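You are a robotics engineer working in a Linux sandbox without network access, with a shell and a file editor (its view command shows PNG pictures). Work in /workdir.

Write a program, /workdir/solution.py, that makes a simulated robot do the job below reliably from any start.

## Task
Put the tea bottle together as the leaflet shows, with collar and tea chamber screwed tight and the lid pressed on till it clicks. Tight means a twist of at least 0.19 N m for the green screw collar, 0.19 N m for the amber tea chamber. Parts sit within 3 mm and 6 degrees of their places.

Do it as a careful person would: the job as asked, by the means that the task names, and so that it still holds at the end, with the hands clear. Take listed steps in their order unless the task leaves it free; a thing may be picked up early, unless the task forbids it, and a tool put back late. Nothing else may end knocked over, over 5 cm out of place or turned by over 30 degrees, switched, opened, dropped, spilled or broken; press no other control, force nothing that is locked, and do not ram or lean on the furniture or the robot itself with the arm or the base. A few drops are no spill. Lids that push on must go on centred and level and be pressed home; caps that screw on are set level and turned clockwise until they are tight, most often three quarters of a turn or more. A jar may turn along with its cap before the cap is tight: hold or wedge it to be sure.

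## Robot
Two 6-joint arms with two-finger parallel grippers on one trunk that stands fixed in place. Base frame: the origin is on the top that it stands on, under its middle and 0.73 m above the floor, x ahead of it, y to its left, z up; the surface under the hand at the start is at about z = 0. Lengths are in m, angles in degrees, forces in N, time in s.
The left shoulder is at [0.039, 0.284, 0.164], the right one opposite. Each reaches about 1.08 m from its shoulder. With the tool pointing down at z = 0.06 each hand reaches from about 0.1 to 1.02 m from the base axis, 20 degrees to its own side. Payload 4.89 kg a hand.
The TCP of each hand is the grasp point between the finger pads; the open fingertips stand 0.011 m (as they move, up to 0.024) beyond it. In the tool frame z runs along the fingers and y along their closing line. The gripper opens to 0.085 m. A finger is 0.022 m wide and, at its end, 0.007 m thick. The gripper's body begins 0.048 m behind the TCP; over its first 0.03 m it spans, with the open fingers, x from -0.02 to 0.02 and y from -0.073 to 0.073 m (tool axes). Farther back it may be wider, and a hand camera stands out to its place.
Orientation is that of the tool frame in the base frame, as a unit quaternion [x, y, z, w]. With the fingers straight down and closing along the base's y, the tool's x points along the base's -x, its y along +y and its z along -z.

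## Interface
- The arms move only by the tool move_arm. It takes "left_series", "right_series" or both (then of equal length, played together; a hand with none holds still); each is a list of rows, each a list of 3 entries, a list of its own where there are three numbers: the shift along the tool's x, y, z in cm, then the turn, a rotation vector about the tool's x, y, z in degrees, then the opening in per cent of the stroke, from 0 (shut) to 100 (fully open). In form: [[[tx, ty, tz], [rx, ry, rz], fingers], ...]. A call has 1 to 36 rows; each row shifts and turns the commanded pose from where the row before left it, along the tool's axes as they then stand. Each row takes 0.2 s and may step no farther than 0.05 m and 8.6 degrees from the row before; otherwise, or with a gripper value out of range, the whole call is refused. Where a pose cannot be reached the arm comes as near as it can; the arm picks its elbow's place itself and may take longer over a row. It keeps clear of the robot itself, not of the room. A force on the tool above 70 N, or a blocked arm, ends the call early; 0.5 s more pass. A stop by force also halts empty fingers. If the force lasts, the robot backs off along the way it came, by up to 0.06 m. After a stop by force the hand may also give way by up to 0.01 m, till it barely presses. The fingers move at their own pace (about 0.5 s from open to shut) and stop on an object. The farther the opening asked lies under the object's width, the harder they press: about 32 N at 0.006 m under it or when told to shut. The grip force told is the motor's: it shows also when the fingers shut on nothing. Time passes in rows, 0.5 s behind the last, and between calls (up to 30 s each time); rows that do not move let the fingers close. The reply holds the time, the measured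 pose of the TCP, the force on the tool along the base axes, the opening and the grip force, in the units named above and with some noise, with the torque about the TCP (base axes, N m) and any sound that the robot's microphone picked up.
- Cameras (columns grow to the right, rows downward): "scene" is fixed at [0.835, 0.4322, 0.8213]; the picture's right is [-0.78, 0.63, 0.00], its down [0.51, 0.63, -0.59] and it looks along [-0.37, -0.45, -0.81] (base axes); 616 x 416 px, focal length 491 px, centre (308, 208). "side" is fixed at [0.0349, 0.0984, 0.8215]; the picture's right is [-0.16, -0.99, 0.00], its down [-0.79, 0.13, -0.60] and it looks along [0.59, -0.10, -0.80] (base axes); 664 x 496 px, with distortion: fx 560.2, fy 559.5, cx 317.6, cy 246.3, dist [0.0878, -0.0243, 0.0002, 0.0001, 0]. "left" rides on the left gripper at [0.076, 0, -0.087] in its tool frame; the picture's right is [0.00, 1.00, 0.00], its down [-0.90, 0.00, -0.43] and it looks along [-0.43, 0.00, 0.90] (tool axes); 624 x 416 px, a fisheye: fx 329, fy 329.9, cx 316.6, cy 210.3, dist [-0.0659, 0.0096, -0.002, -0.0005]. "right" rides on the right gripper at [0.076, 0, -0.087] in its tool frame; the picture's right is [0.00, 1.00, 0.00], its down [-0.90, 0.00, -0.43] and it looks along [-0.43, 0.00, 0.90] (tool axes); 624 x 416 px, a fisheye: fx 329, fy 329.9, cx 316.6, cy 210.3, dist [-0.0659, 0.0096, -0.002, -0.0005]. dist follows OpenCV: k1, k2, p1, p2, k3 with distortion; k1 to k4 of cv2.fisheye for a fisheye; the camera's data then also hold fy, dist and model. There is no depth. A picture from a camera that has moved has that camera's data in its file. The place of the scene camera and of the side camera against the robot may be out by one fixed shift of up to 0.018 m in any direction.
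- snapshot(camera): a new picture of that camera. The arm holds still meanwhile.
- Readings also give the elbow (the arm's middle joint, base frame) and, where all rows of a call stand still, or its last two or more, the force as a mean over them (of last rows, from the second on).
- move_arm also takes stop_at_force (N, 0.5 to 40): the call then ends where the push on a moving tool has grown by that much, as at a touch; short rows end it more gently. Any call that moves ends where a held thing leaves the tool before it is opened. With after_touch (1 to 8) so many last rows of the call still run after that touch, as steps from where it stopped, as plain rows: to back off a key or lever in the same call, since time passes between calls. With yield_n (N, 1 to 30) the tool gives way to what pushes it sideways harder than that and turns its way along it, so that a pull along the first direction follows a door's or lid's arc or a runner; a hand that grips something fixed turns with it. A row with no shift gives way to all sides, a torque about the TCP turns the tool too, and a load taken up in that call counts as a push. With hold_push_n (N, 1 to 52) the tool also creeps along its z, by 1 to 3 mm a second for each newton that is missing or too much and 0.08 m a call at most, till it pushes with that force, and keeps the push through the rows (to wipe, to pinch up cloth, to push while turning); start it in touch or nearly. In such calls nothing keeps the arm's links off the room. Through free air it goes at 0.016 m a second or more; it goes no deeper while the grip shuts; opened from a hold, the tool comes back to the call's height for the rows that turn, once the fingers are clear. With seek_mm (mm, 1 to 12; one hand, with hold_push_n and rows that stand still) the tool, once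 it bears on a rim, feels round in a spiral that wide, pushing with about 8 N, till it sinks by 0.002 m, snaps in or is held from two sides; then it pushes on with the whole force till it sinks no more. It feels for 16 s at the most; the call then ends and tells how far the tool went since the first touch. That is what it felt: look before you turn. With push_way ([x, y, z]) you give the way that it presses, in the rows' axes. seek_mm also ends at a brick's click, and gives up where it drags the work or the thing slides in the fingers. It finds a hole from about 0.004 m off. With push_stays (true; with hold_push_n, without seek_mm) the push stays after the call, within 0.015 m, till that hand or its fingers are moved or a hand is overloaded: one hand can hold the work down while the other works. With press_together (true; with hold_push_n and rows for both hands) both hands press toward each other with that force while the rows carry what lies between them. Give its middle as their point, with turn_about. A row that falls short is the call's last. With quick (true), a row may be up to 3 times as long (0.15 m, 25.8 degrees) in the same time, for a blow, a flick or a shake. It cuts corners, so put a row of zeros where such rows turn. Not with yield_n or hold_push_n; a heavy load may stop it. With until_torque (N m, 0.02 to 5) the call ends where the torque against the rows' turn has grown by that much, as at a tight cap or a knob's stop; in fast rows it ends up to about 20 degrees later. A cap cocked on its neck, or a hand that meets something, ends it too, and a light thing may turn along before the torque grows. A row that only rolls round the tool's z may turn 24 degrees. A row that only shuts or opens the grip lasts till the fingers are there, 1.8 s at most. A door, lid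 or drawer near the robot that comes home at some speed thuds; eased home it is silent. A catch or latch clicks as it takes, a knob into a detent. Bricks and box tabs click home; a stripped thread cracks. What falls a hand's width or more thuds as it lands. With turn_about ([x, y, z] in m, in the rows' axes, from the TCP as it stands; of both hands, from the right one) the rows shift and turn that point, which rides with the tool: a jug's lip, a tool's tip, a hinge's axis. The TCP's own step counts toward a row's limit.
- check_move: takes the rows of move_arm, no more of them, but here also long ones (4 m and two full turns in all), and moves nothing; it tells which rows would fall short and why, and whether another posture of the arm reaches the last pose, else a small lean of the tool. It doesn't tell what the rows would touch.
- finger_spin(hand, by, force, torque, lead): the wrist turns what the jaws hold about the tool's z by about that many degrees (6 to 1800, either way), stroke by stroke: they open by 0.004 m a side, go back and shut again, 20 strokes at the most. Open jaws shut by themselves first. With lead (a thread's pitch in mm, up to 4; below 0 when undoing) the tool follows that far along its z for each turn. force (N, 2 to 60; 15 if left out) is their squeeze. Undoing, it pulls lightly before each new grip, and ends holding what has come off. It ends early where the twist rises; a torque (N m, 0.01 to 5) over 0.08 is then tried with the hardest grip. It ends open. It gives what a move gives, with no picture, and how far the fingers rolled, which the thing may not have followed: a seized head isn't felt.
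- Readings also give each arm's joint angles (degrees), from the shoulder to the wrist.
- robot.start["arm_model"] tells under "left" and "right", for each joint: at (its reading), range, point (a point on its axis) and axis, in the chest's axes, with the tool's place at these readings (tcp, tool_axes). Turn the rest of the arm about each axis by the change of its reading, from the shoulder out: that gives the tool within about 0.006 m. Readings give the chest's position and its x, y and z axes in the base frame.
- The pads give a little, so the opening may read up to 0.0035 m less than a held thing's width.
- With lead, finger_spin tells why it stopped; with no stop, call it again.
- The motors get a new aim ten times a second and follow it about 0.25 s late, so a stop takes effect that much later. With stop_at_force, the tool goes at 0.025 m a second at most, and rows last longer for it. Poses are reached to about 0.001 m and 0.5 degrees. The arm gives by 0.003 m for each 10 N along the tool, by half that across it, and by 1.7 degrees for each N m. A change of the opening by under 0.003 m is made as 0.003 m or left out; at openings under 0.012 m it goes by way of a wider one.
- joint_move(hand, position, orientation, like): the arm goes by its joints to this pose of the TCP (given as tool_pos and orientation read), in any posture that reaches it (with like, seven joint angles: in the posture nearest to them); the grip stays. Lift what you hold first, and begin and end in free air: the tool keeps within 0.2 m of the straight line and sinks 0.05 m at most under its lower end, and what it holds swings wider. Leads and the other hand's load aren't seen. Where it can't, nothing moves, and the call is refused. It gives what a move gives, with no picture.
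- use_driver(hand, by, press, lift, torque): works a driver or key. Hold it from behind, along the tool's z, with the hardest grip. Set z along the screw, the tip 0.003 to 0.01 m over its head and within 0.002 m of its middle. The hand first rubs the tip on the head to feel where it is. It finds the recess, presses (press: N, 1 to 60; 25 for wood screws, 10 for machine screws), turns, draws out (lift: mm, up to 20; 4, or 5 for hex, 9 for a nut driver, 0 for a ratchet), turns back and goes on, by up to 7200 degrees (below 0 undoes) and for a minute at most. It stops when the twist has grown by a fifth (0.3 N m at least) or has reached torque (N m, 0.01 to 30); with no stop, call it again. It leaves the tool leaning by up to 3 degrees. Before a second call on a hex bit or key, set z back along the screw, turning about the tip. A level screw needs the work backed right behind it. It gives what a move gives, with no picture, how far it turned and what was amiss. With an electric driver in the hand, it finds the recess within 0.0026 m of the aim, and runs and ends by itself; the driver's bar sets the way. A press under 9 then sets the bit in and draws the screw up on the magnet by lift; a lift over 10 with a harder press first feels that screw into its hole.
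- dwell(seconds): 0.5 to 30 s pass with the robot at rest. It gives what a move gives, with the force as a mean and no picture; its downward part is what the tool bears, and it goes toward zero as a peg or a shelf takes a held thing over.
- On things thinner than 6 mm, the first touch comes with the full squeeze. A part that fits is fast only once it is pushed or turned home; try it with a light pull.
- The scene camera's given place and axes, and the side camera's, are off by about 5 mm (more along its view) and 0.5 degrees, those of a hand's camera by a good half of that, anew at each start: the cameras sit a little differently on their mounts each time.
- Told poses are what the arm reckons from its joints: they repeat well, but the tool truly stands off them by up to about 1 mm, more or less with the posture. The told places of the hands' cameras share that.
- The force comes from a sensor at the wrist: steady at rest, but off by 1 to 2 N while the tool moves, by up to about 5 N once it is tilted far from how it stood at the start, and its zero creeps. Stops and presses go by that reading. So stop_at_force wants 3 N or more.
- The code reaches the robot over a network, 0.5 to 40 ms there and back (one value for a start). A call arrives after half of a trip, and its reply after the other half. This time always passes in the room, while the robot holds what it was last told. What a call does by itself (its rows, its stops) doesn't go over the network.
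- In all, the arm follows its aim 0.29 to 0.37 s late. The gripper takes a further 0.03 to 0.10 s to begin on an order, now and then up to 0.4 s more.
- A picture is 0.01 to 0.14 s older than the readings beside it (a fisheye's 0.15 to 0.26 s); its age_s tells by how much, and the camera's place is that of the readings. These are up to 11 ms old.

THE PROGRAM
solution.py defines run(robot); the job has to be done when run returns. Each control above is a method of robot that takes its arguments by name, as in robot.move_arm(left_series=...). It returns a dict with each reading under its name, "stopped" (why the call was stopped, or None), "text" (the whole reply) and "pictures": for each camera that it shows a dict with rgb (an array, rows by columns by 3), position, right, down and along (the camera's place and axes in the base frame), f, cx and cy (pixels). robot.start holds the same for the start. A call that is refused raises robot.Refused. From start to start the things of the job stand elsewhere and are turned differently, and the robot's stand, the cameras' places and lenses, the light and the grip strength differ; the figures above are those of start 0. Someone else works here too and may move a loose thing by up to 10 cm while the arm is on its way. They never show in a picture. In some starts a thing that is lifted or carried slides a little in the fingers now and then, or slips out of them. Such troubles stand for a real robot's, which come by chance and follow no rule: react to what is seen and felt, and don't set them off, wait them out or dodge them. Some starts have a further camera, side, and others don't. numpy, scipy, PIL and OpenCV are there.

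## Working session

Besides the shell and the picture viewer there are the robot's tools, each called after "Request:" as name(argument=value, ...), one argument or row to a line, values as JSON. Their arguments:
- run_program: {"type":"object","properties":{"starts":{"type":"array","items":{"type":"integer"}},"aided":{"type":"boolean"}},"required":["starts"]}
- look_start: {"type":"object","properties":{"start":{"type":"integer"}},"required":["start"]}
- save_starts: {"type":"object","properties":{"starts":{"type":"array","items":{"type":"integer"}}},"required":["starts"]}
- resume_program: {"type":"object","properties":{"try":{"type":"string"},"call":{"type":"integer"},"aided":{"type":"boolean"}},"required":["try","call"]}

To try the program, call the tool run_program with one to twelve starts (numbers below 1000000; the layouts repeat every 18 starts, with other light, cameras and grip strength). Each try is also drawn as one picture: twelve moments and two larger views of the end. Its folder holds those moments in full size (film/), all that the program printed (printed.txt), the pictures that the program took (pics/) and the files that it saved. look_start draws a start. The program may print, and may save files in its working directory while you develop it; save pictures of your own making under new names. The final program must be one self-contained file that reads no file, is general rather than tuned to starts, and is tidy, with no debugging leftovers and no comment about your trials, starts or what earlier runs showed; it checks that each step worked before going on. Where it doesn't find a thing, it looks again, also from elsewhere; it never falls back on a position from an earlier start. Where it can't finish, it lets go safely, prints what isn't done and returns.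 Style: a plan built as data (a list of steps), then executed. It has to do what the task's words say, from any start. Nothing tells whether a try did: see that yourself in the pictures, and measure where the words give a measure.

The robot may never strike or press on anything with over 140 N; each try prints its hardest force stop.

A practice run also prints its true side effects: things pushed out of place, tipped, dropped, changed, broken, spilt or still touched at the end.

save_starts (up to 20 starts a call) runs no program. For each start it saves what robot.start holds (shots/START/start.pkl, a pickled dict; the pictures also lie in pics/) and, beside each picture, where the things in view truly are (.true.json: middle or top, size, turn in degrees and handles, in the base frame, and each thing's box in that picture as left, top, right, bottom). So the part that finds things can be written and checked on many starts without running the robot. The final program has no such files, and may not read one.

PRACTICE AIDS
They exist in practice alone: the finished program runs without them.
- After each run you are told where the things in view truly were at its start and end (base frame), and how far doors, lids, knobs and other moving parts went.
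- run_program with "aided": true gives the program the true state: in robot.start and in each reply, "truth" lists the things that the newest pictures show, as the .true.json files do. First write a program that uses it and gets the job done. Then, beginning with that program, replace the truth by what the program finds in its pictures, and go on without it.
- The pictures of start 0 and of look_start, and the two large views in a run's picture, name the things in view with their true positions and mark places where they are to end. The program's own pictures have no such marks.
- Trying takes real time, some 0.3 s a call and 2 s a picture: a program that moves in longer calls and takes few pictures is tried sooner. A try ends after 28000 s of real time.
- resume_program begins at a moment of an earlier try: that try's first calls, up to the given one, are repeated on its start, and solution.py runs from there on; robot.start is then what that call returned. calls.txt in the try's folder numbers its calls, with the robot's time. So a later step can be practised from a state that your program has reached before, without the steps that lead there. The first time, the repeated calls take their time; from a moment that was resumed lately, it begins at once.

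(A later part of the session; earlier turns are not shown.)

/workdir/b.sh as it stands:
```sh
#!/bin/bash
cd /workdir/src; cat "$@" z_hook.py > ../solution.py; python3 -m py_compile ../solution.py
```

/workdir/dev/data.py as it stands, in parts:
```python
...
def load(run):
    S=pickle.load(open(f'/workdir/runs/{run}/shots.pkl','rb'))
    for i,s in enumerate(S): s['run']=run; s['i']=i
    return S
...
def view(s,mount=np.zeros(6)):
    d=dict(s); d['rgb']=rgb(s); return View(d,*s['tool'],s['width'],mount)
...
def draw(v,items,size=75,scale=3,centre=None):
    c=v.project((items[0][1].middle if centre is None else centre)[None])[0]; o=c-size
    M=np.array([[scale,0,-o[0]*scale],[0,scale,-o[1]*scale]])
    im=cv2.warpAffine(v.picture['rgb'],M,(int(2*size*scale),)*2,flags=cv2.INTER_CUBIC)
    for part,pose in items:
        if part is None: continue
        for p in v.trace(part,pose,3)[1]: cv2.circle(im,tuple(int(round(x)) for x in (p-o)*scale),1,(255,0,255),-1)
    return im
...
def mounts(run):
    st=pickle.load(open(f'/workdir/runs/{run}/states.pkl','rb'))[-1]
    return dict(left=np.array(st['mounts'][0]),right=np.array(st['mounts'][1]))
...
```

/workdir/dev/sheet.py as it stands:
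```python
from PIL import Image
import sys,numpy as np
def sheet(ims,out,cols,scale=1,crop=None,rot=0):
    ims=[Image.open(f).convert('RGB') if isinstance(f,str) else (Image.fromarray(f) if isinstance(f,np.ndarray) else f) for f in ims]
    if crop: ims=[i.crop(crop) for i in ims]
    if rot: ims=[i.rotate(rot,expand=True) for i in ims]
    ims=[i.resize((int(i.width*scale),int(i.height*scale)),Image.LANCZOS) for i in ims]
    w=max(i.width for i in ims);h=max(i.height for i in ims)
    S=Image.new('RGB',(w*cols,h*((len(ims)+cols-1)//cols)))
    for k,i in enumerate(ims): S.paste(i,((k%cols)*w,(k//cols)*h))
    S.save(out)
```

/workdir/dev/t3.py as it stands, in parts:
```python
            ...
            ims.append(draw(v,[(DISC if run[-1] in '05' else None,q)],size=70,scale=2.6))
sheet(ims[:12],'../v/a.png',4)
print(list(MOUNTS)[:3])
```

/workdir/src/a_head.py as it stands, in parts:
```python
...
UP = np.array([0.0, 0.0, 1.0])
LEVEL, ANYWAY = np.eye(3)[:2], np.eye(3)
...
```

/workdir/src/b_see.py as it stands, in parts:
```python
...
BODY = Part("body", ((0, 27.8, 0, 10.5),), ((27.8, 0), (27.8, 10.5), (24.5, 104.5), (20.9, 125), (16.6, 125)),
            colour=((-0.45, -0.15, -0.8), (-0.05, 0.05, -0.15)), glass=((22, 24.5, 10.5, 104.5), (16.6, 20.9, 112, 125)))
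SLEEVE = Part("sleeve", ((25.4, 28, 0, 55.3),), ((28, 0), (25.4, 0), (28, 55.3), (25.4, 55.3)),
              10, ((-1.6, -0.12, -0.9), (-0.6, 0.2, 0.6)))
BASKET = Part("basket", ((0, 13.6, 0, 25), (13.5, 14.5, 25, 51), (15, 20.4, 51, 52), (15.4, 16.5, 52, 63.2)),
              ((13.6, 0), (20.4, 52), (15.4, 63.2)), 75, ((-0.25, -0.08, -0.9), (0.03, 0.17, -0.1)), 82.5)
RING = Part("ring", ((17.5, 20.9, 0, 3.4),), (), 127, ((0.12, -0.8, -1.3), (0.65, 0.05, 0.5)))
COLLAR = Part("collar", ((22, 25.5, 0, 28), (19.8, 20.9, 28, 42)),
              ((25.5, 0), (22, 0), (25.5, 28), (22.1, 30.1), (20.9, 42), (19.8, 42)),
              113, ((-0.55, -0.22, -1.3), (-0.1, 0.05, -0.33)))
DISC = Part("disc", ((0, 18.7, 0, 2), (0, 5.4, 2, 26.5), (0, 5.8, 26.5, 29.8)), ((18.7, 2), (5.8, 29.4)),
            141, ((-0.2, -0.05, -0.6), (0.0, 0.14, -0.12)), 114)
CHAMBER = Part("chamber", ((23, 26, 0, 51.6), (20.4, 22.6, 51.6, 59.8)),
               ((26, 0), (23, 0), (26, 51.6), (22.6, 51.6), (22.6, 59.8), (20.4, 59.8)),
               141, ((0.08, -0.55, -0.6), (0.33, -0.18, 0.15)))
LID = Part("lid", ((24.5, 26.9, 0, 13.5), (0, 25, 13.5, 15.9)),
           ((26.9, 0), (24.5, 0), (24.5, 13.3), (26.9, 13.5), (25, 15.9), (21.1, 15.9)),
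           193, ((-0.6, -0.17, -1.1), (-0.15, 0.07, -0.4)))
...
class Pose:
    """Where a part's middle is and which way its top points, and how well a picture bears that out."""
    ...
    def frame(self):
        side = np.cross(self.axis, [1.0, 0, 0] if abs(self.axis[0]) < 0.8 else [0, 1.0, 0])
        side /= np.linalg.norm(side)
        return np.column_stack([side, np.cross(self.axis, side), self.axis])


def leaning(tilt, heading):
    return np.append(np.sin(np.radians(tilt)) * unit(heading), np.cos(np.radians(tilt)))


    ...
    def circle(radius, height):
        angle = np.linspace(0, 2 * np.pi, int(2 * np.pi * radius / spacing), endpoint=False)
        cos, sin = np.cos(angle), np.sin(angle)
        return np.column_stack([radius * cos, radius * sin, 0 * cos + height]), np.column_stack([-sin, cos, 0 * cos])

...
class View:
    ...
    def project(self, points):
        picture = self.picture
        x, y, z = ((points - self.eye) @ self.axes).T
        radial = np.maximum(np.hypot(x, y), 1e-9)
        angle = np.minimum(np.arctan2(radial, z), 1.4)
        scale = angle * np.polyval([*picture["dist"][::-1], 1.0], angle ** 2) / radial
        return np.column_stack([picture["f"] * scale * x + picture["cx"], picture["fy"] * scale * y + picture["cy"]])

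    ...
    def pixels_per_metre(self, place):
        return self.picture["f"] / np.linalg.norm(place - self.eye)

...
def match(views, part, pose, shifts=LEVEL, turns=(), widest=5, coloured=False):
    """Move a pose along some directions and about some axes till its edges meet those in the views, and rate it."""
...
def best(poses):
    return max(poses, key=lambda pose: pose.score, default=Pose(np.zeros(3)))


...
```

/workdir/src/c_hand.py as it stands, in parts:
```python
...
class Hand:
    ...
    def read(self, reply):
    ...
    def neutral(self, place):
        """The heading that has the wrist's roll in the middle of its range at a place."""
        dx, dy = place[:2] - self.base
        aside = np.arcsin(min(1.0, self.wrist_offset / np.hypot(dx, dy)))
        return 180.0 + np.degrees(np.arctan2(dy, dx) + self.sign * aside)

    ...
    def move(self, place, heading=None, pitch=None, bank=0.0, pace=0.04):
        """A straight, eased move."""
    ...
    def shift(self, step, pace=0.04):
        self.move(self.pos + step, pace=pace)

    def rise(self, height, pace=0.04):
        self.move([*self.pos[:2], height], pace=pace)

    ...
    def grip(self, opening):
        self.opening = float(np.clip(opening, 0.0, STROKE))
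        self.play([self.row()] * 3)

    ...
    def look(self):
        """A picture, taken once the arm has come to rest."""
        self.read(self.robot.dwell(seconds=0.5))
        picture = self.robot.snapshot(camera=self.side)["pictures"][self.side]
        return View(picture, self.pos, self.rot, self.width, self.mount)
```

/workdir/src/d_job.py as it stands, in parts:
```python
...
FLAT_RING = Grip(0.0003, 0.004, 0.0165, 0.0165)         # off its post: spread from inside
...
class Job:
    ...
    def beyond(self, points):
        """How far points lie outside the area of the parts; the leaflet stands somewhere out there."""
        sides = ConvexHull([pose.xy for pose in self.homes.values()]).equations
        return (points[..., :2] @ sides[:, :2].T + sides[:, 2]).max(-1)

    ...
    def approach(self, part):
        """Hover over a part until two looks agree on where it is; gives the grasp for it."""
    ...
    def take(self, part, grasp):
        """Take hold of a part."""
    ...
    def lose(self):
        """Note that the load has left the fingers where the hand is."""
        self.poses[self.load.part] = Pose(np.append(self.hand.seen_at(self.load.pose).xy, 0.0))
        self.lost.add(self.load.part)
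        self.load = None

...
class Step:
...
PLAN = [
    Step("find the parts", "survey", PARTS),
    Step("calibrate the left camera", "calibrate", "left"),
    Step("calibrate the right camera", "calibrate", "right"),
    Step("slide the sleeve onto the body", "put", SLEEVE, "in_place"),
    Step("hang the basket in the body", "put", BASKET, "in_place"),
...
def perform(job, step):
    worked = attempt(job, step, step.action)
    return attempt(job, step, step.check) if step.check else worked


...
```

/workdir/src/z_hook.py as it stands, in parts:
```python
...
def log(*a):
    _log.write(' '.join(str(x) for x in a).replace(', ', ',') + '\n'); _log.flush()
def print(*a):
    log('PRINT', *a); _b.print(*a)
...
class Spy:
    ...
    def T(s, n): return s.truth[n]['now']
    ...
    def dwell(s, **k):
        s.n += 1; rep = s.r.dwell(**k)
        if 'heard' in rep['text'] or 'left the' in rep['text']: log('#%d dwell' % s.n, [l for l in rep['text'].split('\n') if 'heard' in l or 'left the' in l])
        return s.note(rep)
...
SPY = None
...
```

View /workdir/v/a.png

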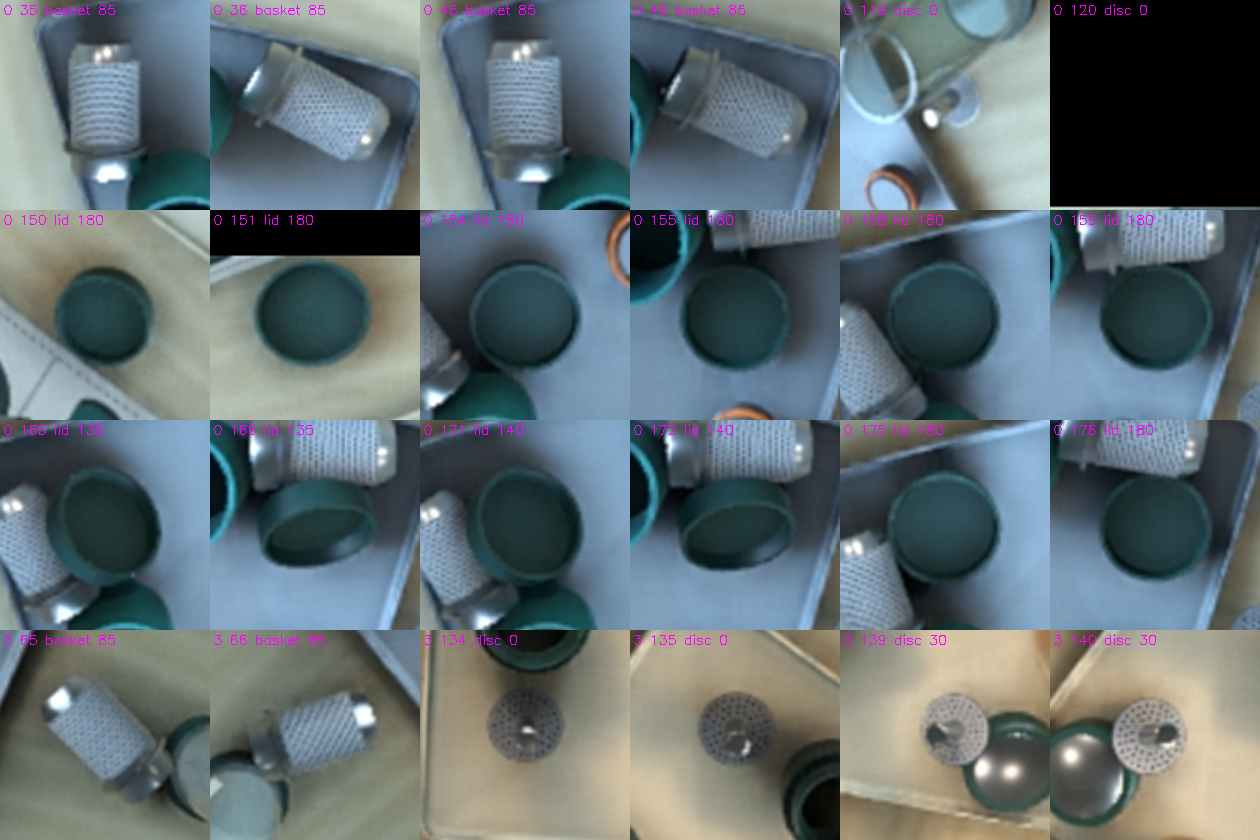

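```bash
cd /workdir/dev; cat > t1.py <<'E'
from data import *
ims=[]
for run in ('033_start0','033_start3'):
    S=load(run);M=mounts(run);k=0
    for s in S:
        if 'ring' not in s['tag'] or 'ring' not in s['seen']: continue
        t=s['truth']['ring']; v=view(s,M[s['cam']]); c=np.array(t['centre'])
        if t['tilt']<10 and k>0 or k>4: continue
        k+=1; sz=int(45*v.pixels_per_metre(c)/1000)
        im=cv2.resize(draw(v,[(None,None)],sz,3,c),(250,250)); cv2.putText(im,'%s %d %d'%(run[-1],s['i'],t['tilt']),(3,14),0,.45,(255,0,255)); ims.append(im)
print(t)
for run,i in (('033_start0',[35,36,37]),('033_start3',[65,66])):
  S=load(run);M=mounts(run)
  V=[view(S[j],M[S[j]['cam']]) for j in i]; t=S[i[0]]['truth']['basket']; print(t)
  p=best(match(V,BASKET,Pose(np.array(t['centre']),leaning(85,h)),ANYWAY,Pose(np.zeros(3),leaning(85,h)).frame().T[:2],5) for h in range(0,360,10)); print(p,p.lean,p.tilt)
  for v in V: ims.append(cv2.resize(draw(v,[(BASKET,p)],45,4),(250,250)))
sheet(ims,'../v/a.png',5)
E
python3 t1.py
```

```text
{'name': 'orange seal ring', 'centre': [0.147, 0.173, 0.019], 'size': [0.042, 0.042, 0.004], 'yaw': -102.0, 'tilt': 31, 'foot_top_z': [0.003, 0.036]}
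{'name': 'steel strainer basket', 'centre': [0.454, -0.166, 0.025], 'size': [0.041, 0.041, 0.063], 'yaw': 166.0, 'tilt': 85, 'foot_top_z': [-0.005, 0.056]}
Pose(middle=array([ 0.45, -0.17,  0.03]), axis=array([-0.22, -0.97,  0.08]), score=np.float64(0.3458026899859024)) -102.88538026904855 85.14130309120796
{'name': 'steel strainer basket', 'centre': [0.186, 0.069, 0.019], 'size': [0.041, 0.041, 0.063], 'yaw': 156.0, 'tilt': 85, 'foot_top_z': [-0.013, 0.051]}
Pose(middle=array([0.18, 0.07, 0.02]), axis=array([-0.5 , -0.85,  0.16]), score=np.float64(0.27189594270477124)) -120.49670513171671 80.7232796633565
```

View /workdir/v/a.png

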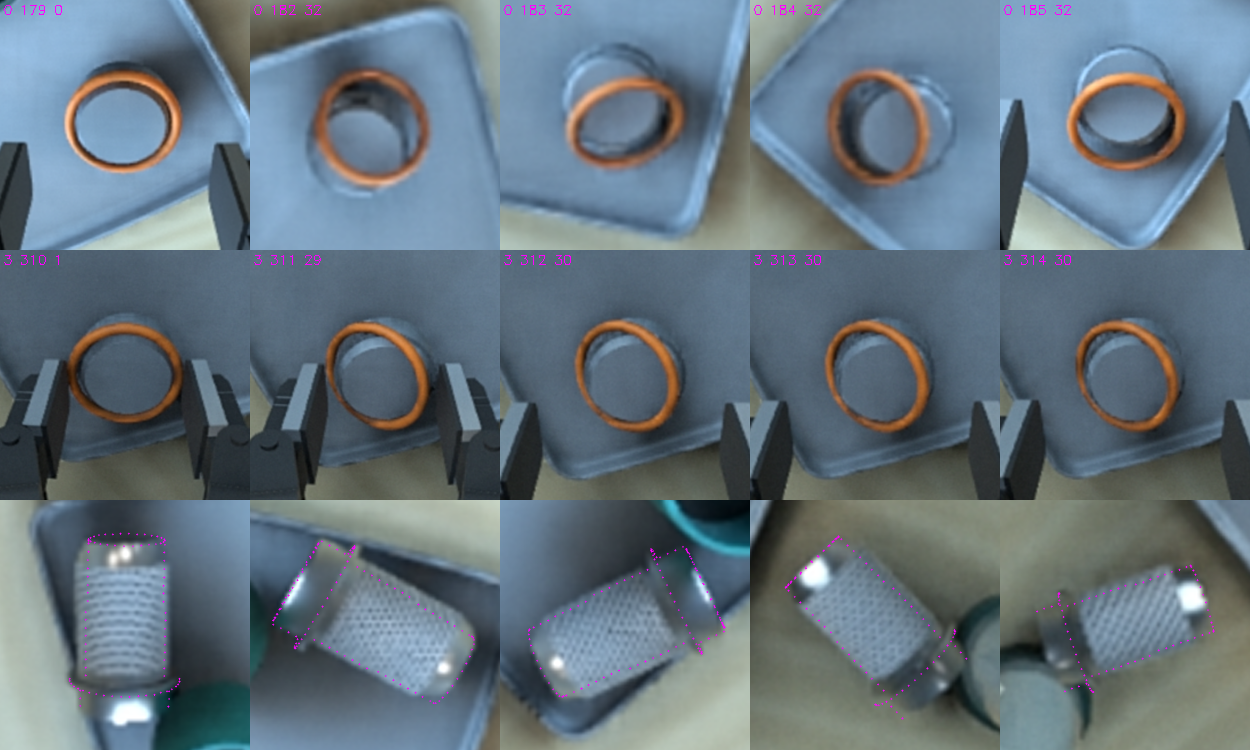

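```bash
cd /workdir; cat > src/x10.py <<'E'

def drop_test(self, part):
    rng = np.random.default_rng(int(abs(self.homes[part].xy).sum() * 1e6) + SPY.n + int(1e4 * abs(self.hands[0].mount).sum()))
    for _ in range(3):
        t = SPY.T(part.name)
        if part in self.lost: self.poses[part] = Pose(np.array(t['centre'])); self.lost.discard(part)
        self.take(part, self.approach(part))
        hand = self.hand
        xy = hand.pos[:2] + (self.axis - hand.pos[:2]) * rng.uniform(0, 0.15)
        z = rng.uniform(0.12, 0.2)
        hand.rise(z); hand.move([*xy, z], None, rng.uniform(5, 30) * rng.choice([-1, 1]) if part is not RING else rng.uniform(-10, 10))
        hand.grip(self.load.grip.clear if part is not RING else 0.06 if self.load.grip is not FLAT_RING else 0.004); self.lose(); hand.shift(0.03 * UP); hand.read(self.robot.dwell(seconds=2))
        SPY.tag = 'far ' + part.name
        self.circle(self.poses[part].xy)
        t = SPY.T(part.name); log('RESULT dropped', part.name, t['centre'], t['tilt'])
        c = np.array(t['centre'])
        if c[2] < -0.01: break
        SPY.tag = 'mid ' + part.name
        self.circle(c[:2])
        t = SPY.T(part.name); c = np.array(t['centre'])
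        SPY.tag = 'near ' + part.name
        hand = self.hand
        if np.linalg.norm(c[:2] - self.axis) > 0.12 and self.beyond(c) < 0.04:
            for heading in hand.neutral(c) + np.array([120.0, 0.0, -120.0]):
                hand.move([*c[:2], 0.15], heading); hand.look()
        hand.rise(0.2)
        self.poses[part] = Pose(c)
        if t['tilt'] > 5 or part is RING: self.lost.discard(part); break
Job.drop_test = drop_test
def run(robot):
    job = Job(robot)
    for step in PLAN[:3]:
        for _ in range(3):
            if perform(job, step): break
    order = [RING, BASKET, SLEEVE, DISC, LID, COLLAR, CHAMBER]
    np.random.default_rng(int(1e6 * abs(job.hands[0].mount).sum())).shuffle(order)
    for p in order:
        if SPY.T(p.name)['tilt'] < 5: perform(job, Step('drop ' + p.name, 'drop_test', p))
E
./b.sh a_head.py b_see.py c_hand.py d_job.py x10.py; cd dev; cat > t1.py <<'E'
from data import *
ims=[]
for run,i in (('033_start0',[35,36,37]),('033_start3',[65,66])):
  S=load(run);M=mounts(run)
  V=[view(S[j],M[S[j]['cam']]) for j in i]; t=S[i[0]]['truth']['basket']
  p=best(match(V,BASKET,Pose(np.array(t['centre']),leaning(85,h)),ANYWAY,Pose(np.zeros(3),leaning(85,h)).frame().T[:2],5) for h in range(0,360,10))
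  p.middle=np.array(t['centre'])
  for v in V:
    side=np.cross(p.axis,p.middle-v.eye); side/=np.linalg.norm(side)
    r,z=np.meshgrid(np.arange(-25,25,.2),np.arange(70,-8,-.2))
    pts=p.middle+(z.ravel()[:,None]-31.6)*p.axis/1000+r.ravel()[:,None]*side/1000
    px=v.project(pts).reshape(*r.shape,2).astype(np.float32)
    im=cv2.remap(v.picture['rgb'],px[...,0],px[...,1],cv2.INTER_CUBIC)
    for a in range(-20,21,5):
        for b in range(0,66,5): cv2.circle(im,(int((a+25)*5),int((70-b)*5)),1,(255,0,0) if a%10==0 and b%10==0 else (255,255,0),-1)
    ims.append(im)
sheet(ims,'../v/a.png',5)
E
python3 t1.py
```

```text
(no output)
```

View /workdir/v/a.png

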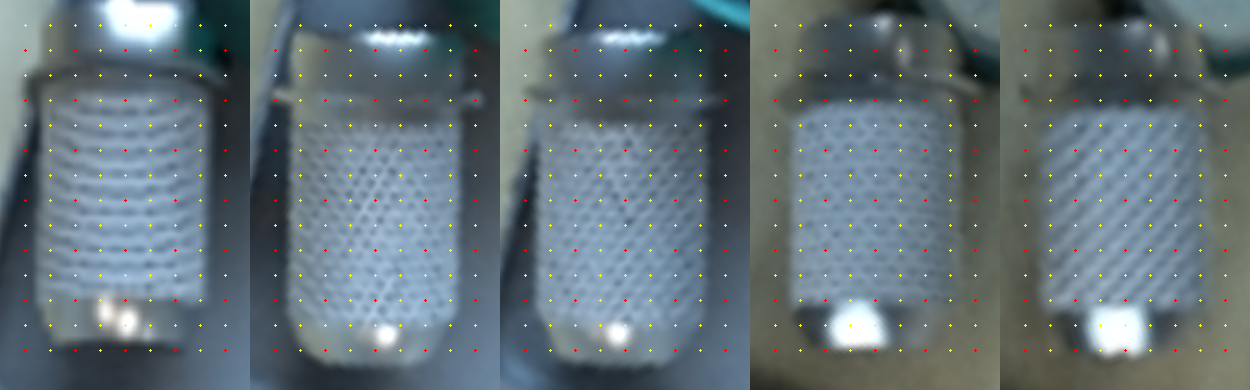

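Request:
run_program(
  starts=[300,301,302,303,304,305,306,307,308,309,310,311],
  aided=true,
)

```text
start 300: the program ran to its end; ended at 835 s after 525 calls; force stops 0; side effects: none; picture: runs/035_start300/film.png
truly, at the start (base frame, m): tea bottle body middle [0.469, -0.066, 0.063], turned 68.0 degrees; teal grip sleeve middle [0.405, -0.278, 0.034], turned 85.0 degrees; steel strainer basket middle [0.411, -0.202, 0.038], turned 85.0 degrees; orange seal ring middle [0.511, -0.21, 0.021], turned 85.0 degrees; steel sieve disc middle [0.53, 0.188, 0.022], turned 90.0 degrees; green screw collar middle [0.53, 0.112, 0.028], turned 90.0 degrees; amber tea chamber middle [0.43, 0.112, 0.037], turned 90.0 degrees; tea bottle lid middle [0.43, 0.188, 0.015], turned 90.0 degrees; cream tea bottle tray middle [0.48, 0.15, 0.007], turned 90.0 degrees; grey tea bottle tray middle [0.458, -0.244, 0.012], turned 85.0 degrees; tea bottle leaflet middle [0.194, 0.035, 0.133], turned 95.0 degrees
truly, at the end (base frame, m): tea bottle body middle [0.469, -0.066, 0.063], turned 68.0 degrees; teal grip sleeve middle [0.436, -0.264, 0.035], turned -8.0 degrees; steel strainer basket middle [0.465, -0.207, 0.025], turned 47.0 degrees; orange seal ring middle [0.511, -0.199, 0.019], turned 85.0 degrees; steel sieve disc middle [0.484, 0.171, 0.022], turned 95.0 degrees; green screw collar middle [0.478, 0.129, 0.033], turned 40.0 degrees; amber tea chamber middle [0.343, 0.127, 0.026], turned 56.0 degrees; tea bottle lid middle [0.408, 0.245, 0.017], turned 27.0 degrees; tea bottle leaflet middle [0.194, 0.035, 0.133], turned 95.0 degrees; cream tea bottle tray middle [0.48, 0.15, 0.007], turned 90.0 degrees; grey tea bottle tray middle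 [0.458, -0.244, 0.012], turned 85.0 degrees
drop disc: the fingers met something on their way down to the disc

start 301: the program ran to its end; ended at 1125 s after 745 calls; force stops 0; side effects: none; picture: runs/035_start301/film.png
truly, at the start (base frame, m): tea bottle body middle [0.513, 0.026, 0.063], turned 56.0 degrees; teal grip sleeve middle [0.48, -0.238, 0.034], turned 90.0 degrees; steel strainer basket middle [0.48, -0.162, 0.038], turned 90.0 degrees; orange seal ring middle [0.58, -0.162, 0.021], turned 90.0 degrees; steel sieve disc middle [0.57, 0.223, 0.022], turned 85.0 degrees; green screw collar middle [0.563, 0.147, 0.028], turned 85.0 degrees; amber tea chamber middle [0.463, 0.157, 0.037], turned 85.0 degrees; tea bottle lid middle [0.47, 0.233, 0.015], turned 85.0 degrees; cream tea bottle tray middle [0.516, 0.19, 0.007], turned 85.0 degrees; grey tea bottle tray middle [0.53, -0.2, 0.012], turned 90.0 degrees
truly, at the end (base frame, m): tea bottle body middle [0.513, 0.026, 0.063], turned 56.0 degrees; teal grip sleeve middle [0.47, -0.205, 0.035], turned 139.0 degrees; steel strainer basket middle [0.532, -0.102, 0.026], turned 171.0 degrees; orange seal ring middle [0.571, -0.146, 0.019], turned 86.0 degrees; steel sieve disc middle [0.578, 0.19, 0.022], turned 91.0 degrees; green screw collar middle [0.438, 0.143, 0.033], turned 91.0 degrees; amber tea chamber middle [0.491, 0.162, 0.032], turned 106.0 degrees; tea bottle lid middle [0.502, 0.22, 0.015], turned 77.0 degrees; grey tea bottle tray middle [0.53, -0.2, 0.012], turned 90.0 degrees; cream tea bottle tray middle [0.516, 0.19, 0.007], turned 85.0 degrees; tea bottle leaflet middle [0.184, -0.027, 0.133], turned 84.0 degrees

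start 302: the program ran to its end; ended at 1392 s after 905 calls; force stops 0; side effects: none; picture: runs/035_start302/film.png
truly, at the start (base frame, m): tea bottle body middle [0.492, 0.008, 0.063], turned 119.0 degrees; teal grip sleeve middle [0.476, -0.229, 0.034], turned 89.0 degrees; steel strainer basket middle [0.477, -0.153, 0.038], turned 89.0 degrees; orange seal ring middle [0.577, -0.155, 0.021], turned 89.0 degrees; steel sieve disc middle [0.58, 0.238, 0.022], turned 90.0 degrees; green screw collar middle [0.58, 0.162, 0.028], turned 90.0 degrees; amber tea chamber middle [0.48, 0.162, 0.037], turned 90.0 degrees; tea bottle lid middle [0.48, 0.238, 0.015], turned 90.0 degrees; grey tea bottle tray middle [0.526, -0.192, 0.012], turned 89.0 degrees; cream tea bottle tray middle [0.53, 0.2, 0.007], turned 90.0 degrees; tea bottle leaflet middle [0.225, 0.006, 0.133], turned 100.0 degrees
truly, at the end (base frame, m): tea bottle body middle [0.492, 0.008, 0.063], turned 119.0 degrees; teal grip sleeve middle [0.463, -0.226, 0.035], turned -50.0 degrees; steel strainer basket middle [0.4, -0.168, 0.024], turned 112.0 degrees; orange seal ring middle [0.574, -0.145, 0.019], turned 89.0 degrees; steel sieve disc middle [0.607, 0.221, 0.022], turned 89.0 degrees; green screw collar middle [0.572, 0.133, 0.034], turned 117.0 degrees; amber tea chamber middle [0.534, 0.168, 0.032], turned 136.0 degrees; tea bottle lid middle [0.521, 0.26, 0.019], turned 87.0 degrees; grey tea bottle tray middle [0.526, -0.192, 0.012], turned 89.0 degrees; tea bottle leaflet middle [0.225, 0.006, 0.133], turned 100.0 degrees; cream tea bottle tray middle [0.53, 0.2, 0.007], turned 90.0 degrees; yellow t-shirt middle [0.317, -0.535, 0.011], its own corners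 (two of the hem, then the upper outer ends) [[0.207, -0.563, 0.013], [0.208, -0.487, 0.008], [0.287, -0.469, 0.009], [0.288, -0.598, 0.011]], the middle of its top edge [0.205, -0.54, 0.009], 28% lying open

start 303: the program ran to its end; ended at 962 s after 626 calls; force stops 0; side effects: none; picture: runs/035_start303/film.png
truly, at the start (base frame, m): tea bottle body middle [0.505, -0.035, 0.063], turned 67.0 degrees; teal grip sleeve middle [0.451, -0.235, 0.034], turned 85.0 degrees; steel strainer basket middle [0.458, -0.159, 0.038], turned 85.0 degrees; orange seal ring middle [0.558, -0.168, 0.021], turned 85.0 degrees; steel sieve disc middle [0.549, 0.245, 0.022], turned 97.0 degrees; green screw collar middle [0.558, 0.17, 0.028], turned 97.0 degrees; amber tea chamber middle [0.459, 0.158, 0.037], turned 97.0 degrees; tea bottle lid middle [0.45, 0.233, 0.015], turned 97.0 degrees; cream tea bottle tray middle [0.504, 0.201, 0.007], turned 97.0 degrees; grey tea bottle tray middle [0.505, -0.202, 0.012], turned 85.0 degrees
truly, at the end (base frame, m): tea bottle body middle [0.505, -0.035, 0.063], turned 67.0 degrees; teal grip sleeve middle [0.494, -0.204, 0.034], turned 22.0 degrees; steel strainer basket middle [0.484, -0.185, 0.026], turned 39.0 degrees; orange seal ring middle [0.553, -0.16, 0.019], turned 83.0 degrees; steel sieve disc middle [0.54, 0.165, 0.022], turned 104.0 degrees; green screw collar middle [0.485, 0.198, 0.028], turned 26.0 degrees; amber tea chamber middle [0.449, 0.132, 0.042], turned 100.0 degrees; tea bottle lid middle [0.423, 0.241, 0.019], turned 90.0 degrees; cream tea bottle tray middle [0.504, 0.201, 0.007], turned 97.0 degrees; tea bottle leaflet middle [0.219, 0.065, 0.133], turned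 83.0 degrees; grey tea bottle tray middle [0.505, -0.202, 0.012], turned 85.0 degrees; yellow t-shirt middle [0.317, -0.535, 0.011], its own corners (two of the hem, then the upper outer ends) [[0.207, -0.563, 0.013], [0.208, -0.487, 0.008], [0.287, -0.469, 0.009], [0.288, -0.598, 0.011]], the middle of its top edge [0.205, -0.54, 0.009], 28% lying open

start 304: the program ran to its end; ended at 1116 s after 746 calls; force stops 0; side effects: none; picture: runs/035_start304/film.png
truly, at the start (base frame, m): tea bottle body middle [0.171, 0.011, 0.063], turned -76.0 degrees; teal grip sleeve middle [0.257, 0.22, 0.034], turned -98.0 degrees; steel strainer basket middle [0.246, 0.145, 0.038], turned -98.0 degrees; orange seal ring middle [0.147, 0.159, 0.021], turned -98.0 degrees; steel sieve disc middle [0.129, -0.23, 0.022], turned -92.0 degrees; green screw collar middle [0.132, -0.154, 0.028], turned -92.0 degrees; amber tea chamber middle [0.232, -0.158, 0.037], turned -92.0 degrees; tea bottle lid middle [0.229, -0.234, 0.015], turned -92.0 degrees; tea bottle leaflet middle [0.479, -0.049, 0.133], turned -106.0 degrees
truly, at the end (base frame, m): tea bottle body middle [0.171, 0.011, 0.063], turned -76.0 degrees; teal grip sleeve middle [0.236, 0.236, 0.038], turned -98.0 degrees; steel strainer basket middle [0.275, 0.159, 0.025], turned -28.0 degrees; orange seal ring middle [0.147, 0.147, 0.019], turned -95.0 degrees; steel sieve disc middle [0.147, -0.185, 0.018], turned -152.0 degrees; green screw collar middle [0.195, -0.201, 0.028], turned 169.0 degrees; amber tea chamber middle [0.225, -0.158, 0.037], turned -95.0 degrees; tea bottle lid middle [0.224, -0.246, 0.015], turned 63.0 degrees; grey tea bottle tray middle [0.202,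 0.19, 0.012], turned -98.0 degrees; tea bottle leaflet middle [0.479, -0.049, 0.133], turned -106.0 degrees; yellow t-shirt middle [0.383, 0.535, 0.011], its own corners (two of the hem, then the upper outer ends) [[0.493, 0.563, 0.013], [0.492, 0.487, 0.008], [0.413, 0.469, 0.009], [0.412, 0.598, 0.011]], the middle of its top edge [0.495, 0.54, 0.009], 28% lying open

start 305: the program ran to its end; ended at 808 s after 564 calls; force stops 0; side effects: none; picture: runs/035_start305/film.png
truly, at the start (base frame, m): tea bottle body middle [0.19, 0.036, 0.063], turned -59.0 degrees; teal grip sleeve middle [0.22, 0.238, 0.034], turned -90.0 degrees; steel strainer basket middle [0.22, 0.162, 0.038], turned -90.0 degrees; orange seal ring middle [0.12, 0.162, 0.021], turned -90.0 degrees; steel sieve disc middle [0.15, -0.24, 0.022], turned -81.0 degrees; green screw collar middle [0.137, -0.165, 0.028], turned -81.0 degrees; amber tea chamber middle [0.236, -0.148, 0.037], turned -81.0 degrees; tea bottle lid middle [0.248, -0.223, 0.015], turned -81.0 degrees; tea bottle leaflet middle [0.474, 0.119, 0.133], turned -76.0 degrees
truly, at the end (base frame, m): tea bottle body middle [0.19, 0.036, 0.063], turned -59.0 degrees; teal grip sleeve middle [0.219, 0.247, 0.034], turned 63.0 degrees; steel strainer basket middle [0.252, 0.174, 0.025], turned -3.0 degrees; orange seal ring middle [0.126, 0.151, 0.019], turned -94.0 degrees; steel sieve disc middle [0.161, -0.222, 0.022], turned -80.0 degrees; green screw collar middle [0.161, -0.164, 0.028], turned -108.0 degrees; amber tea chamber middle [0.209, -0.199, 0.033], turned 150.0 degrees; tea bottle lid middle [0.253, -0.225, 0.015], turned -80.0 degrees; cream tea bottle tray middle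 [0.193, -0.194, 0.007], turned -81.0 degrees; tea bottle leaflet middle [0.474, 0.119, 0.133], turned -76.0 degrees; yellow t-shirt middle [0.383, 0.535, 0.011], its own corners (two of the hem, then the upper outer ends) [[0.493, 0.563, 0.013], [0.492, 0.487, 0.008], [0.413, 0.469, 0.009], [0.413, 0.598, 0.011]], the middle of its top edge [0.495, 0.54, 0.009], 28% lying open
EXC ^^^^^^^^^^
  File "solution.py", line 899, in <lambda>
    for hand in hands or sorted(self.hands, key=lambda hand: np.linalg.norm(hand.base - grasps[0].place[:2])):
                                                                                        ~~~~~~^^^
IndexError: list index out of range

start 306: the program ran to its end; ended at 1041 s after 675 calls; force stops 0; side effects: none; picture: runs/035_start306/film.png
truly, at the start (base frame, m): tea bottle body middle [0.488, -0.027, 0.063], turned 101.0 degrees; teal grip sleeve middle [0.481, -0.234, 0.034], turned 92.0 degrees; steel strainer basket middle [0.478, -0.158, 0.038], turned 92.0 degrees; orange seal ring middle [0.578, -0.154, 0.021], turned 92.0 degrees; steel sieve disc middle [0.548, 0.235, 0.022], turned 94.0 degrees; green screw collar middle [0.553, 0.159, 0.028], turned 94.0 degrees; amber tea chamber middle [0.453, 0.152, 0.037], turned 94.0 degrees; tea bottle lid middle [0.448, 0.228, 0.015], turned 94.0 degrees; grey tea bottle tray middle [0.529, -0.194, 0.012], turned 92.0 degrees; cream tea bottle tray middle [0.5, 0.194, 0.007], turned 94.0 degrees
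truly, at the end (base frame, m): tea bottle body middle [0.488, -0.027, 0.063], turned 101.0 degrees; teal grip sleeve middle [0.479, -0.252, 0.039], turned 95.0 degrees; steel strainer basket middle [0.454, -0.167, 0.025], turned 38.0 degrees; orange seal ring middle [0.573, -0.148, 0.019], turned 87.0 degrees; steel sieve disc middle [0.545, 0.237, 0.022], turned 85.0 degrees; green screw collar middle [0.588, 0.152, 0.035], turned 84.0 degrees; amber tea chamber middle [0.48, 0.195, 0.033], turned -30.0 degrees; tea bottle lid middle [0.411, 0.222, 0.02], turned 42.0 degrees; cream tea bottle tray middle [0.5, 0.194, 0.007], turned 94.0 degrees; grey tea bottle tray middle [0.529, -0.194, 0.012], turned 92.0 degrees; tea bottle leaflet middle [0.201, 0.077, 0.133], turned 92.0 degrees; yellow t-shirt middle [0.317, -0.535, 0.011], its own corners (two of the hem, then the upper outer ends) [[0.207, -0.563, 0.013], [0.208, -0.487, 0.008], [0.287, -0.469, 0.009], [0.288, -0.598, 0.011]], the middle of its top edge [0.205, -0.54, 0.009], 28% lying open
drop disc: a part slipped out of the fingers

start 307: the program ran to its end; ended at 931 s after 601 calls; force stops 0; side effects: none; picture: runs/035_start307/film.png
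truly, at the start (base frame, m): tea bottle body middle [0.543, -0.083, 0.063], turned 100.0 degrees; teal grip sleeve middle [0.463, -0.289, 0.034], turned 87.0 degrees; steel strainer basket middle [0.468, -0.213, 0.038], turned 87.0 degrees; orange seal ring middle [0.568, -0.219, 0.021], turned 87.0 degrees; steel sieve disc middle [0.562, 0.185, 0.022], turned 90.0 degrees; green screw collar middle [0.561, 0.109, 0.028], turned 90.0 degrees; amber tea chamber middle [0.461, 0.11, 0.037], turned 90.0 degrees; tea bottle lid middle [0.462, 0.186, 0.015], turned 90.0 degrees; grey tea bottle tray middle [0.516, -0.254, 0.012], turned 87.0 degrees; cream tea bottle tray middle [0.511, 0.148, 0.007], turned 90.0 degrees; tea bottle leaflet middle [0.244, 0.074, 0.133], turned 85.0 degrees
truly, at the end (base frame, m): tea bottle body middle [0.543, -0.083, 0.063], turned 100.0 degrees; teal grip sleeve middle [0.442, -0.296, 0.038], turned 84.0 degrees; steel strainer basket middle [0.433, -0.185, 0.028], turned 29.0 degrees; orange seal ring middle [0.569, -0.213, 0.019], turned 87.0 degrees; steel sieve disc middle [0.588, 0.163, 0.018], turned -162.0 degrees; green screw collar middle [0.534, 0.092, 0.032], turned 87.0 degrees; amber tea chamber middle [0.47, 0.099, 0.04], turned 90.0 degrees; tea bottle lid middle [0.519, 0.21, 0.02], turned -152.0 degrees; cream tea bottle tray middle [0.511, 0.148, 0.007], turned 90.0 degrees; tea bottle leaflet middle [0.244, 0.074, 0.133], turned 85.0 degrees; grey tea bottle tray middle [0.516, -0.254, 0.012], turned 87.0 degrees
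drop basket: a part slipped out of the fingers

start 308: the program ran to its end; ended at 1094 s after 674 calls; force stops 0; side effects: none; picture: runs/035_start308/film.png
truly, at the start (base frame, m): tea bottle body middle [0.501, -0.013, 0.063], turned 121.0 degrees; teal grip sleeve middle [0.465, -0.235, 0.034], turned 97.0 degrees; steel strainer basket middle [0.456, -0.159, 0.038], turned 97.0 degrees; orange seal ring middle [0.555, -0.146, 0.021], turned 97.0 degrees; steel sieve disc middle [0.564, 0.234, 0.022], turned 98.0 degrees; green screw collar middle [0.575, 0.159, 0.028], turned 98.0 degrees; amber tea chamber middle [0.476, 0.146, 0.037], turned 98.0 degrees; tea bottle lid middle [0.465, 0.221, 0.015], turned 98.0 degrees; cream tea bottle tray middle [0.52, 0.19, 0.007], turned 98.0 degrees; grey tea bottle tray middle [0.51, -0.19, 0.012], turned 97.0 degrees; tea bottle leaflet middle [0.24, -0.068, 0.133], turned 76.0 degrees
truly, at the end (base frame, m): tea bottle body middle [0.501, -0.013, 0.063], turned 121.0 degrees; teal grip sleeve middle [0.44, -0.22, 0.038], turned 115.0 degrees; steel strainer basket middle [0.495, -0.198, 0.025], turned -142.0 degrees; orange seal ring middle [0.549, -0.143, 0.019], turned 100.0 degrees; steel sieve disc middle [0.532, 0.221, 0.018], turned 57.0 degrees; green screw collar middle [0.589, 0.191, 0.033], turned -109.0 degrees; amber tea chamber middle [0.5, 0.186, 0.032], turned -20.0 degrees; tea bottle lid middle [0.456, 0.208, 0.015], turned 102.0 degrees; grey tea bottle tray middle [0.51, -0.19, 0.012], turned 97.0 degrees; tea bottle leaflet middle [0.24, -0.068, 0.133], turned 76.0 degrees; cream tea bottle tray middle [0.52, 0.19, 0.007], turned 98.0 degrees; yellow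 t-shirt middle [0.317, -0.535, 0.011], its own corners (two of the hem, then the upper outer ends) [[0.207, -0.563, 0.013], [0.208, -0.487, 0.008], [0.287, -0.469, 0.009], [0.288, -0.598, 0.011]], the middle of its top edge [0.205, -0.54, 0.009], 28% lying open

start 309: the program ran to its end; ended at 718 s after 498 calls; force stops 0; side effects: none; picture: runs/035_start309/film.png
truly, at the start (base frame, m): tea bottle body middle [0.186, 0.005, 0.063], turned -65.0 degrees; teal grip sleeve middle [0.264, 0.227, 0.034], turned -100.0 degrees; steel strainer basket middle [0.251, 0.152, 0.038], turned -100.0 degrees; orange seal ring middle [0.153, 0.169, 0.021], turned -100.0 degrees; steel sieve disc middle [0.124, -0.231, 0.022], turned -89.0 degrees; green screw collar middle [0.122, -0.155, 0.028], turned -89.0 degrees; amber tea chamber middle [0.222, -0.153, 0.037], turned -89.0 degrees; tea bottle lid middle [0.224, -0.229, 0.015], turned -89.0 degrees; tea bottle leaflet middle [0.526, 0.037, 0.133], turned -101.0 degrees
truly, at the end (base frame, m): tea bottle body middle [0.186, 0.005, 0.063], turned -65.0 degrees; teal grip sleeve middle [0.254, 0.312, 0.028], turned -10.0 degrees; steel strainer basket middle [0.25, 0.152, 0.038], turned -94.0 degrees; orange seal ring middle [0.159, 0.149, 0.018], turned -107.0 degrees; steel sieve disc middle [0.093, -0.164, 0.018], turned -159.0 degrees; green screw collar middle [0.106, -0.249, 0.032], turned 51.0 degrees; amber tea chamber middle [0.246, -0.18, 0.032], turned -160.0 degrees; tea bottle lid middle [0.183, -0.241, 0.015], turned -6.0 degrees; grey tea bottle tray middle [0.208, 0.198, 0.012], turned -100.0 degrees; tea bottle leaflet middle [0.526, 0.037, 0.133], turned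 -101.0 degrees; cream tea bottle tray middle [0.173, -0.192, 0.007], turned -89.0 degrees
drop basket: a part slipped out of the fingers

start 310: the program ran to its end; ended at 819 s after 539 calls; force stops 0; side effects: none; picture: runs/035_start310/film.png
truly, at the start (base frame, m): tea bottle body middle [0.44, -0.064, 0.063], turned 115.0 degrees; teal grip sleeve middle [0.423, -0.289, 0.034], turned 91.0 degrees; steel strainer basket middle [0.421, -0.213, 0.038], turned 91.0 degrees; orange seal ring middle [0.521, -0.211, 0.021], turned 91.0 degrees; steel sieve disc middle [0.495, 0.188, 0.022], turned 94.0 degrees; green screw collar middle [0.5, 0.112, 0.028], turned 94.0 degrees; amber tea chamber middle [0.4, 0.106, 0.037], turned 94.0 degrees; tea bottle lid middle [0.395, 0.182, 0.015], turned 94.0 degrees; grey tea bottle tray middle [0.472, -0.25, 0.012], turned 91.0 degrees; cream tea bottle tray middle [0.448, 0.147, 0.007], turned 94.0 degrees; tea bottle leaflet middle [0.176, -0.099, 0.133], turned 96.0 degrees
truly, at the end (base frame, m): tea bottle body middle [0.44, -0.064, 0.063], turned 115.0 degrees; teal grip sleeve middle [0.468, -0.301, 0.038], turned 6.0 degrees; steel strainer basket middle [0.424, -0.261, 0.025], turned -9.0 degrees; orange seal ring middle [0.484, -0.186, 0.013], turned 16.0 degrees; steel sieve disc middle [0.499, 0.164, 0.018], turned -98.0 degrees; green screw collar middle [0.506, 0.09, 0.032], turned 93.0 degrees; amber tea chamber middle [0.38, 0.105, 0.04], turned 89.0 degrees; tea bottle lid middle [0.375, 0.203, 0.019], turned 11.0 degrees; cream tea bottle tray middle [0.448, 0.147, 0.007], turned 94.0 degrees; grey tea bottle tray middle [0.472, -0.25, 0.012], turned 91.0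 degrees; tea bottle leaflet middle [0.179, -0.097, 0.133], turned 96.0 degrees

start 311: the program ran to its end; ended at 1344 s after 888 calls; force stops 0; side effects: none; picture: runs/035_start311/film.png
truly, at the start (base frame, m): tea bottle body middle [0.485, -0.037, 0.063], turned 84.0 degrees; teal grip sleeve middle [0.456, -0.275, 0.034], turned 81.0 degrees; steel strainer basket middle [0.468, -0.2, 0.038], turned 81.0 degrees; orange seal ring middle [0.567, -0.216, 0.021], turned 81.0 degrees; steel sieve disc middle [0.556, 0.187, 0.022], turned 103.0 degrees; green screw collar middle [0.573, 0.112, 0.028], turned 103.0 degrees; amber tea chamber middle [0.476, 0.09, 0.037], turned 103.0 degrees; tea bottle lid middle [0.459, 0.164, 0.015], turned 103.0 degrees; grey tea bottle tray middle [0.511, -0.245, 0.012], turned 81.0 degrees; cream tea bottle tray middle [0.516, 0.138, 0.007], turned 103.0 degrees; tea bottle leaflet middle [0.244, -0.148, 0.133], turned 100.0 degrees
truly, at the end (base frame, m): tea bottle body middle [0.485, -0.037, 0.063], turned 84.0 degrees; teal grip sleeve middle [0.439, -0.265, 0.038], turned 81.0 degrees; steel strainer basket middle [0.483, -0.232, 0.025], turned 39.0 degrees; orange seal ring middle [0.559, -0.197, 0.018], turned 78.0 degrees; steel sieve disc middle [0.509, 0.167, 0.018], turned 6.0 degrees; green screw collar middle [0.576, 0.101, 0.028], turned 115.0 degrees; amber tea chamber middle [0.456, 0.091, 0.04], turned 108.0 degrees; tea bottle lid middle [0.458, 0.192, 0.02], turned -84.0 degrees; grey tea bottle tray middle [0.511, -0.245, 0.012], turned 81.0 degrees; tea bottle leaflet middle [0.244, -0.148, 0.133], turned 100.0 degrees; cream tea bottle tray middle [0.516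, 0.138, 0.007], turned 103.0 degrees; yellow t-shirt middle [0.317, -0.585, 0.011], its own corners (two of the hem, then the upper outer ends) [[0.207, -0.613, 0.013], [0.208, -0.537, 0.008], [0.287, -0.519, 0.009], [0.288, -0.648, 0.011]], the middle of its top edge [0.205, -0.59, 0.009], 28% lying open
```

```bash
cd /workdir/dev; cat > fallen.py <<'E'
from data import *
def cases(pat='035*'):
    out=[]
    for d in sorted(glob.glob('/workdir/runs/'+pat)):
        run=d.split('/')[-1]; S=load(run); M=mounts(run); cur=None
        for s in S:
            k=s['tag'].split()
            if k[0] not in('far','mid','near'): cur=None; continue
            if cur is None or (k[0]=='far' and (cur['mid'] or cur['n']!=k[1])): cur=dict(run=run,n=k[1],far=[],mid=[],near=[],M=M); out.append(cur)
            cur[k[0]].append(s); cur['truth']=s['truth']
    for i,c in enumerate(out): c['t']=c['truth'][c['n']]; c['c']=np.array(c['t']['centre']); c['i']=i
    return [c for c in out if len(c['mid'])==3]
def V(c,k):
    vs=[view(s,c['M'][s['cam']]) for s in c[k]]
    for v in vs: v.screens=[(BODY,Pose(np.array(c['truth']['body']['centre'])))]
    return vs
if __name__=='__main__':
    C=cases(); pickle.dump(C,open('fallen.pkl','wb'))
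    for n in P: print(n,[c['t']['tilt'] for c in C if c['n']==n])
    for k,names in enumerate((('ring','basket','disc','lid'),('sleeve','collar','chamber'))):
        ims=[]
        for n in names:
            for c in C:
                if c['n']!=n or c['t']['tilt']<5: continue
                v=V(c,'mid')[1]; im=draw(v,[(None,None)],55,1.4,c['c']); cv2.putText(im,'%d t%d'%(c['i'],c['t']['tilt']),(3,14),0,.45,(255,0,255)); ims.append(im)
        sheet(ims,'../v/%s.png'%'ab'[k],9)
E
python3 fallen.py
```

```text
body []
sleeve [90, 90, 0, 90, 0, 90, 9, 90, 0, 11, 9, 0, 10, 0, 90, 81, 9]
basket [0, 85, 108, 0, 105, 84, 85, 0, 0, 86, 86, 86, 0, 0, 85]
ring [32, 30, 32, 32, 32, 31, 32, 32, 32, 29, 166, 29]
collar [90, 0, 75, 0, 0, 15, 0, 158, 0, 180, 0, 0, 0, 0, 84, 10, 105, 151, 12, 0, 0, 0]
disc [0, 0, 0, 0, 0, 0, 0, 0, 0, 0, 0, 115, 0, 0, 0, 115, 115, 115, 0, 115, 0, 0, 115]
chamber [90, 90, 0, 90, 14, 0, 0, 0, 90, 0, 90, 9, 0, 90, 90, 10, 0, 0, 9]
lid [0, 158, 0, 0, 0, 0, 11, 10, 180, 166, 0, 168, 0, 0, 0, 180, 168, 167]
```

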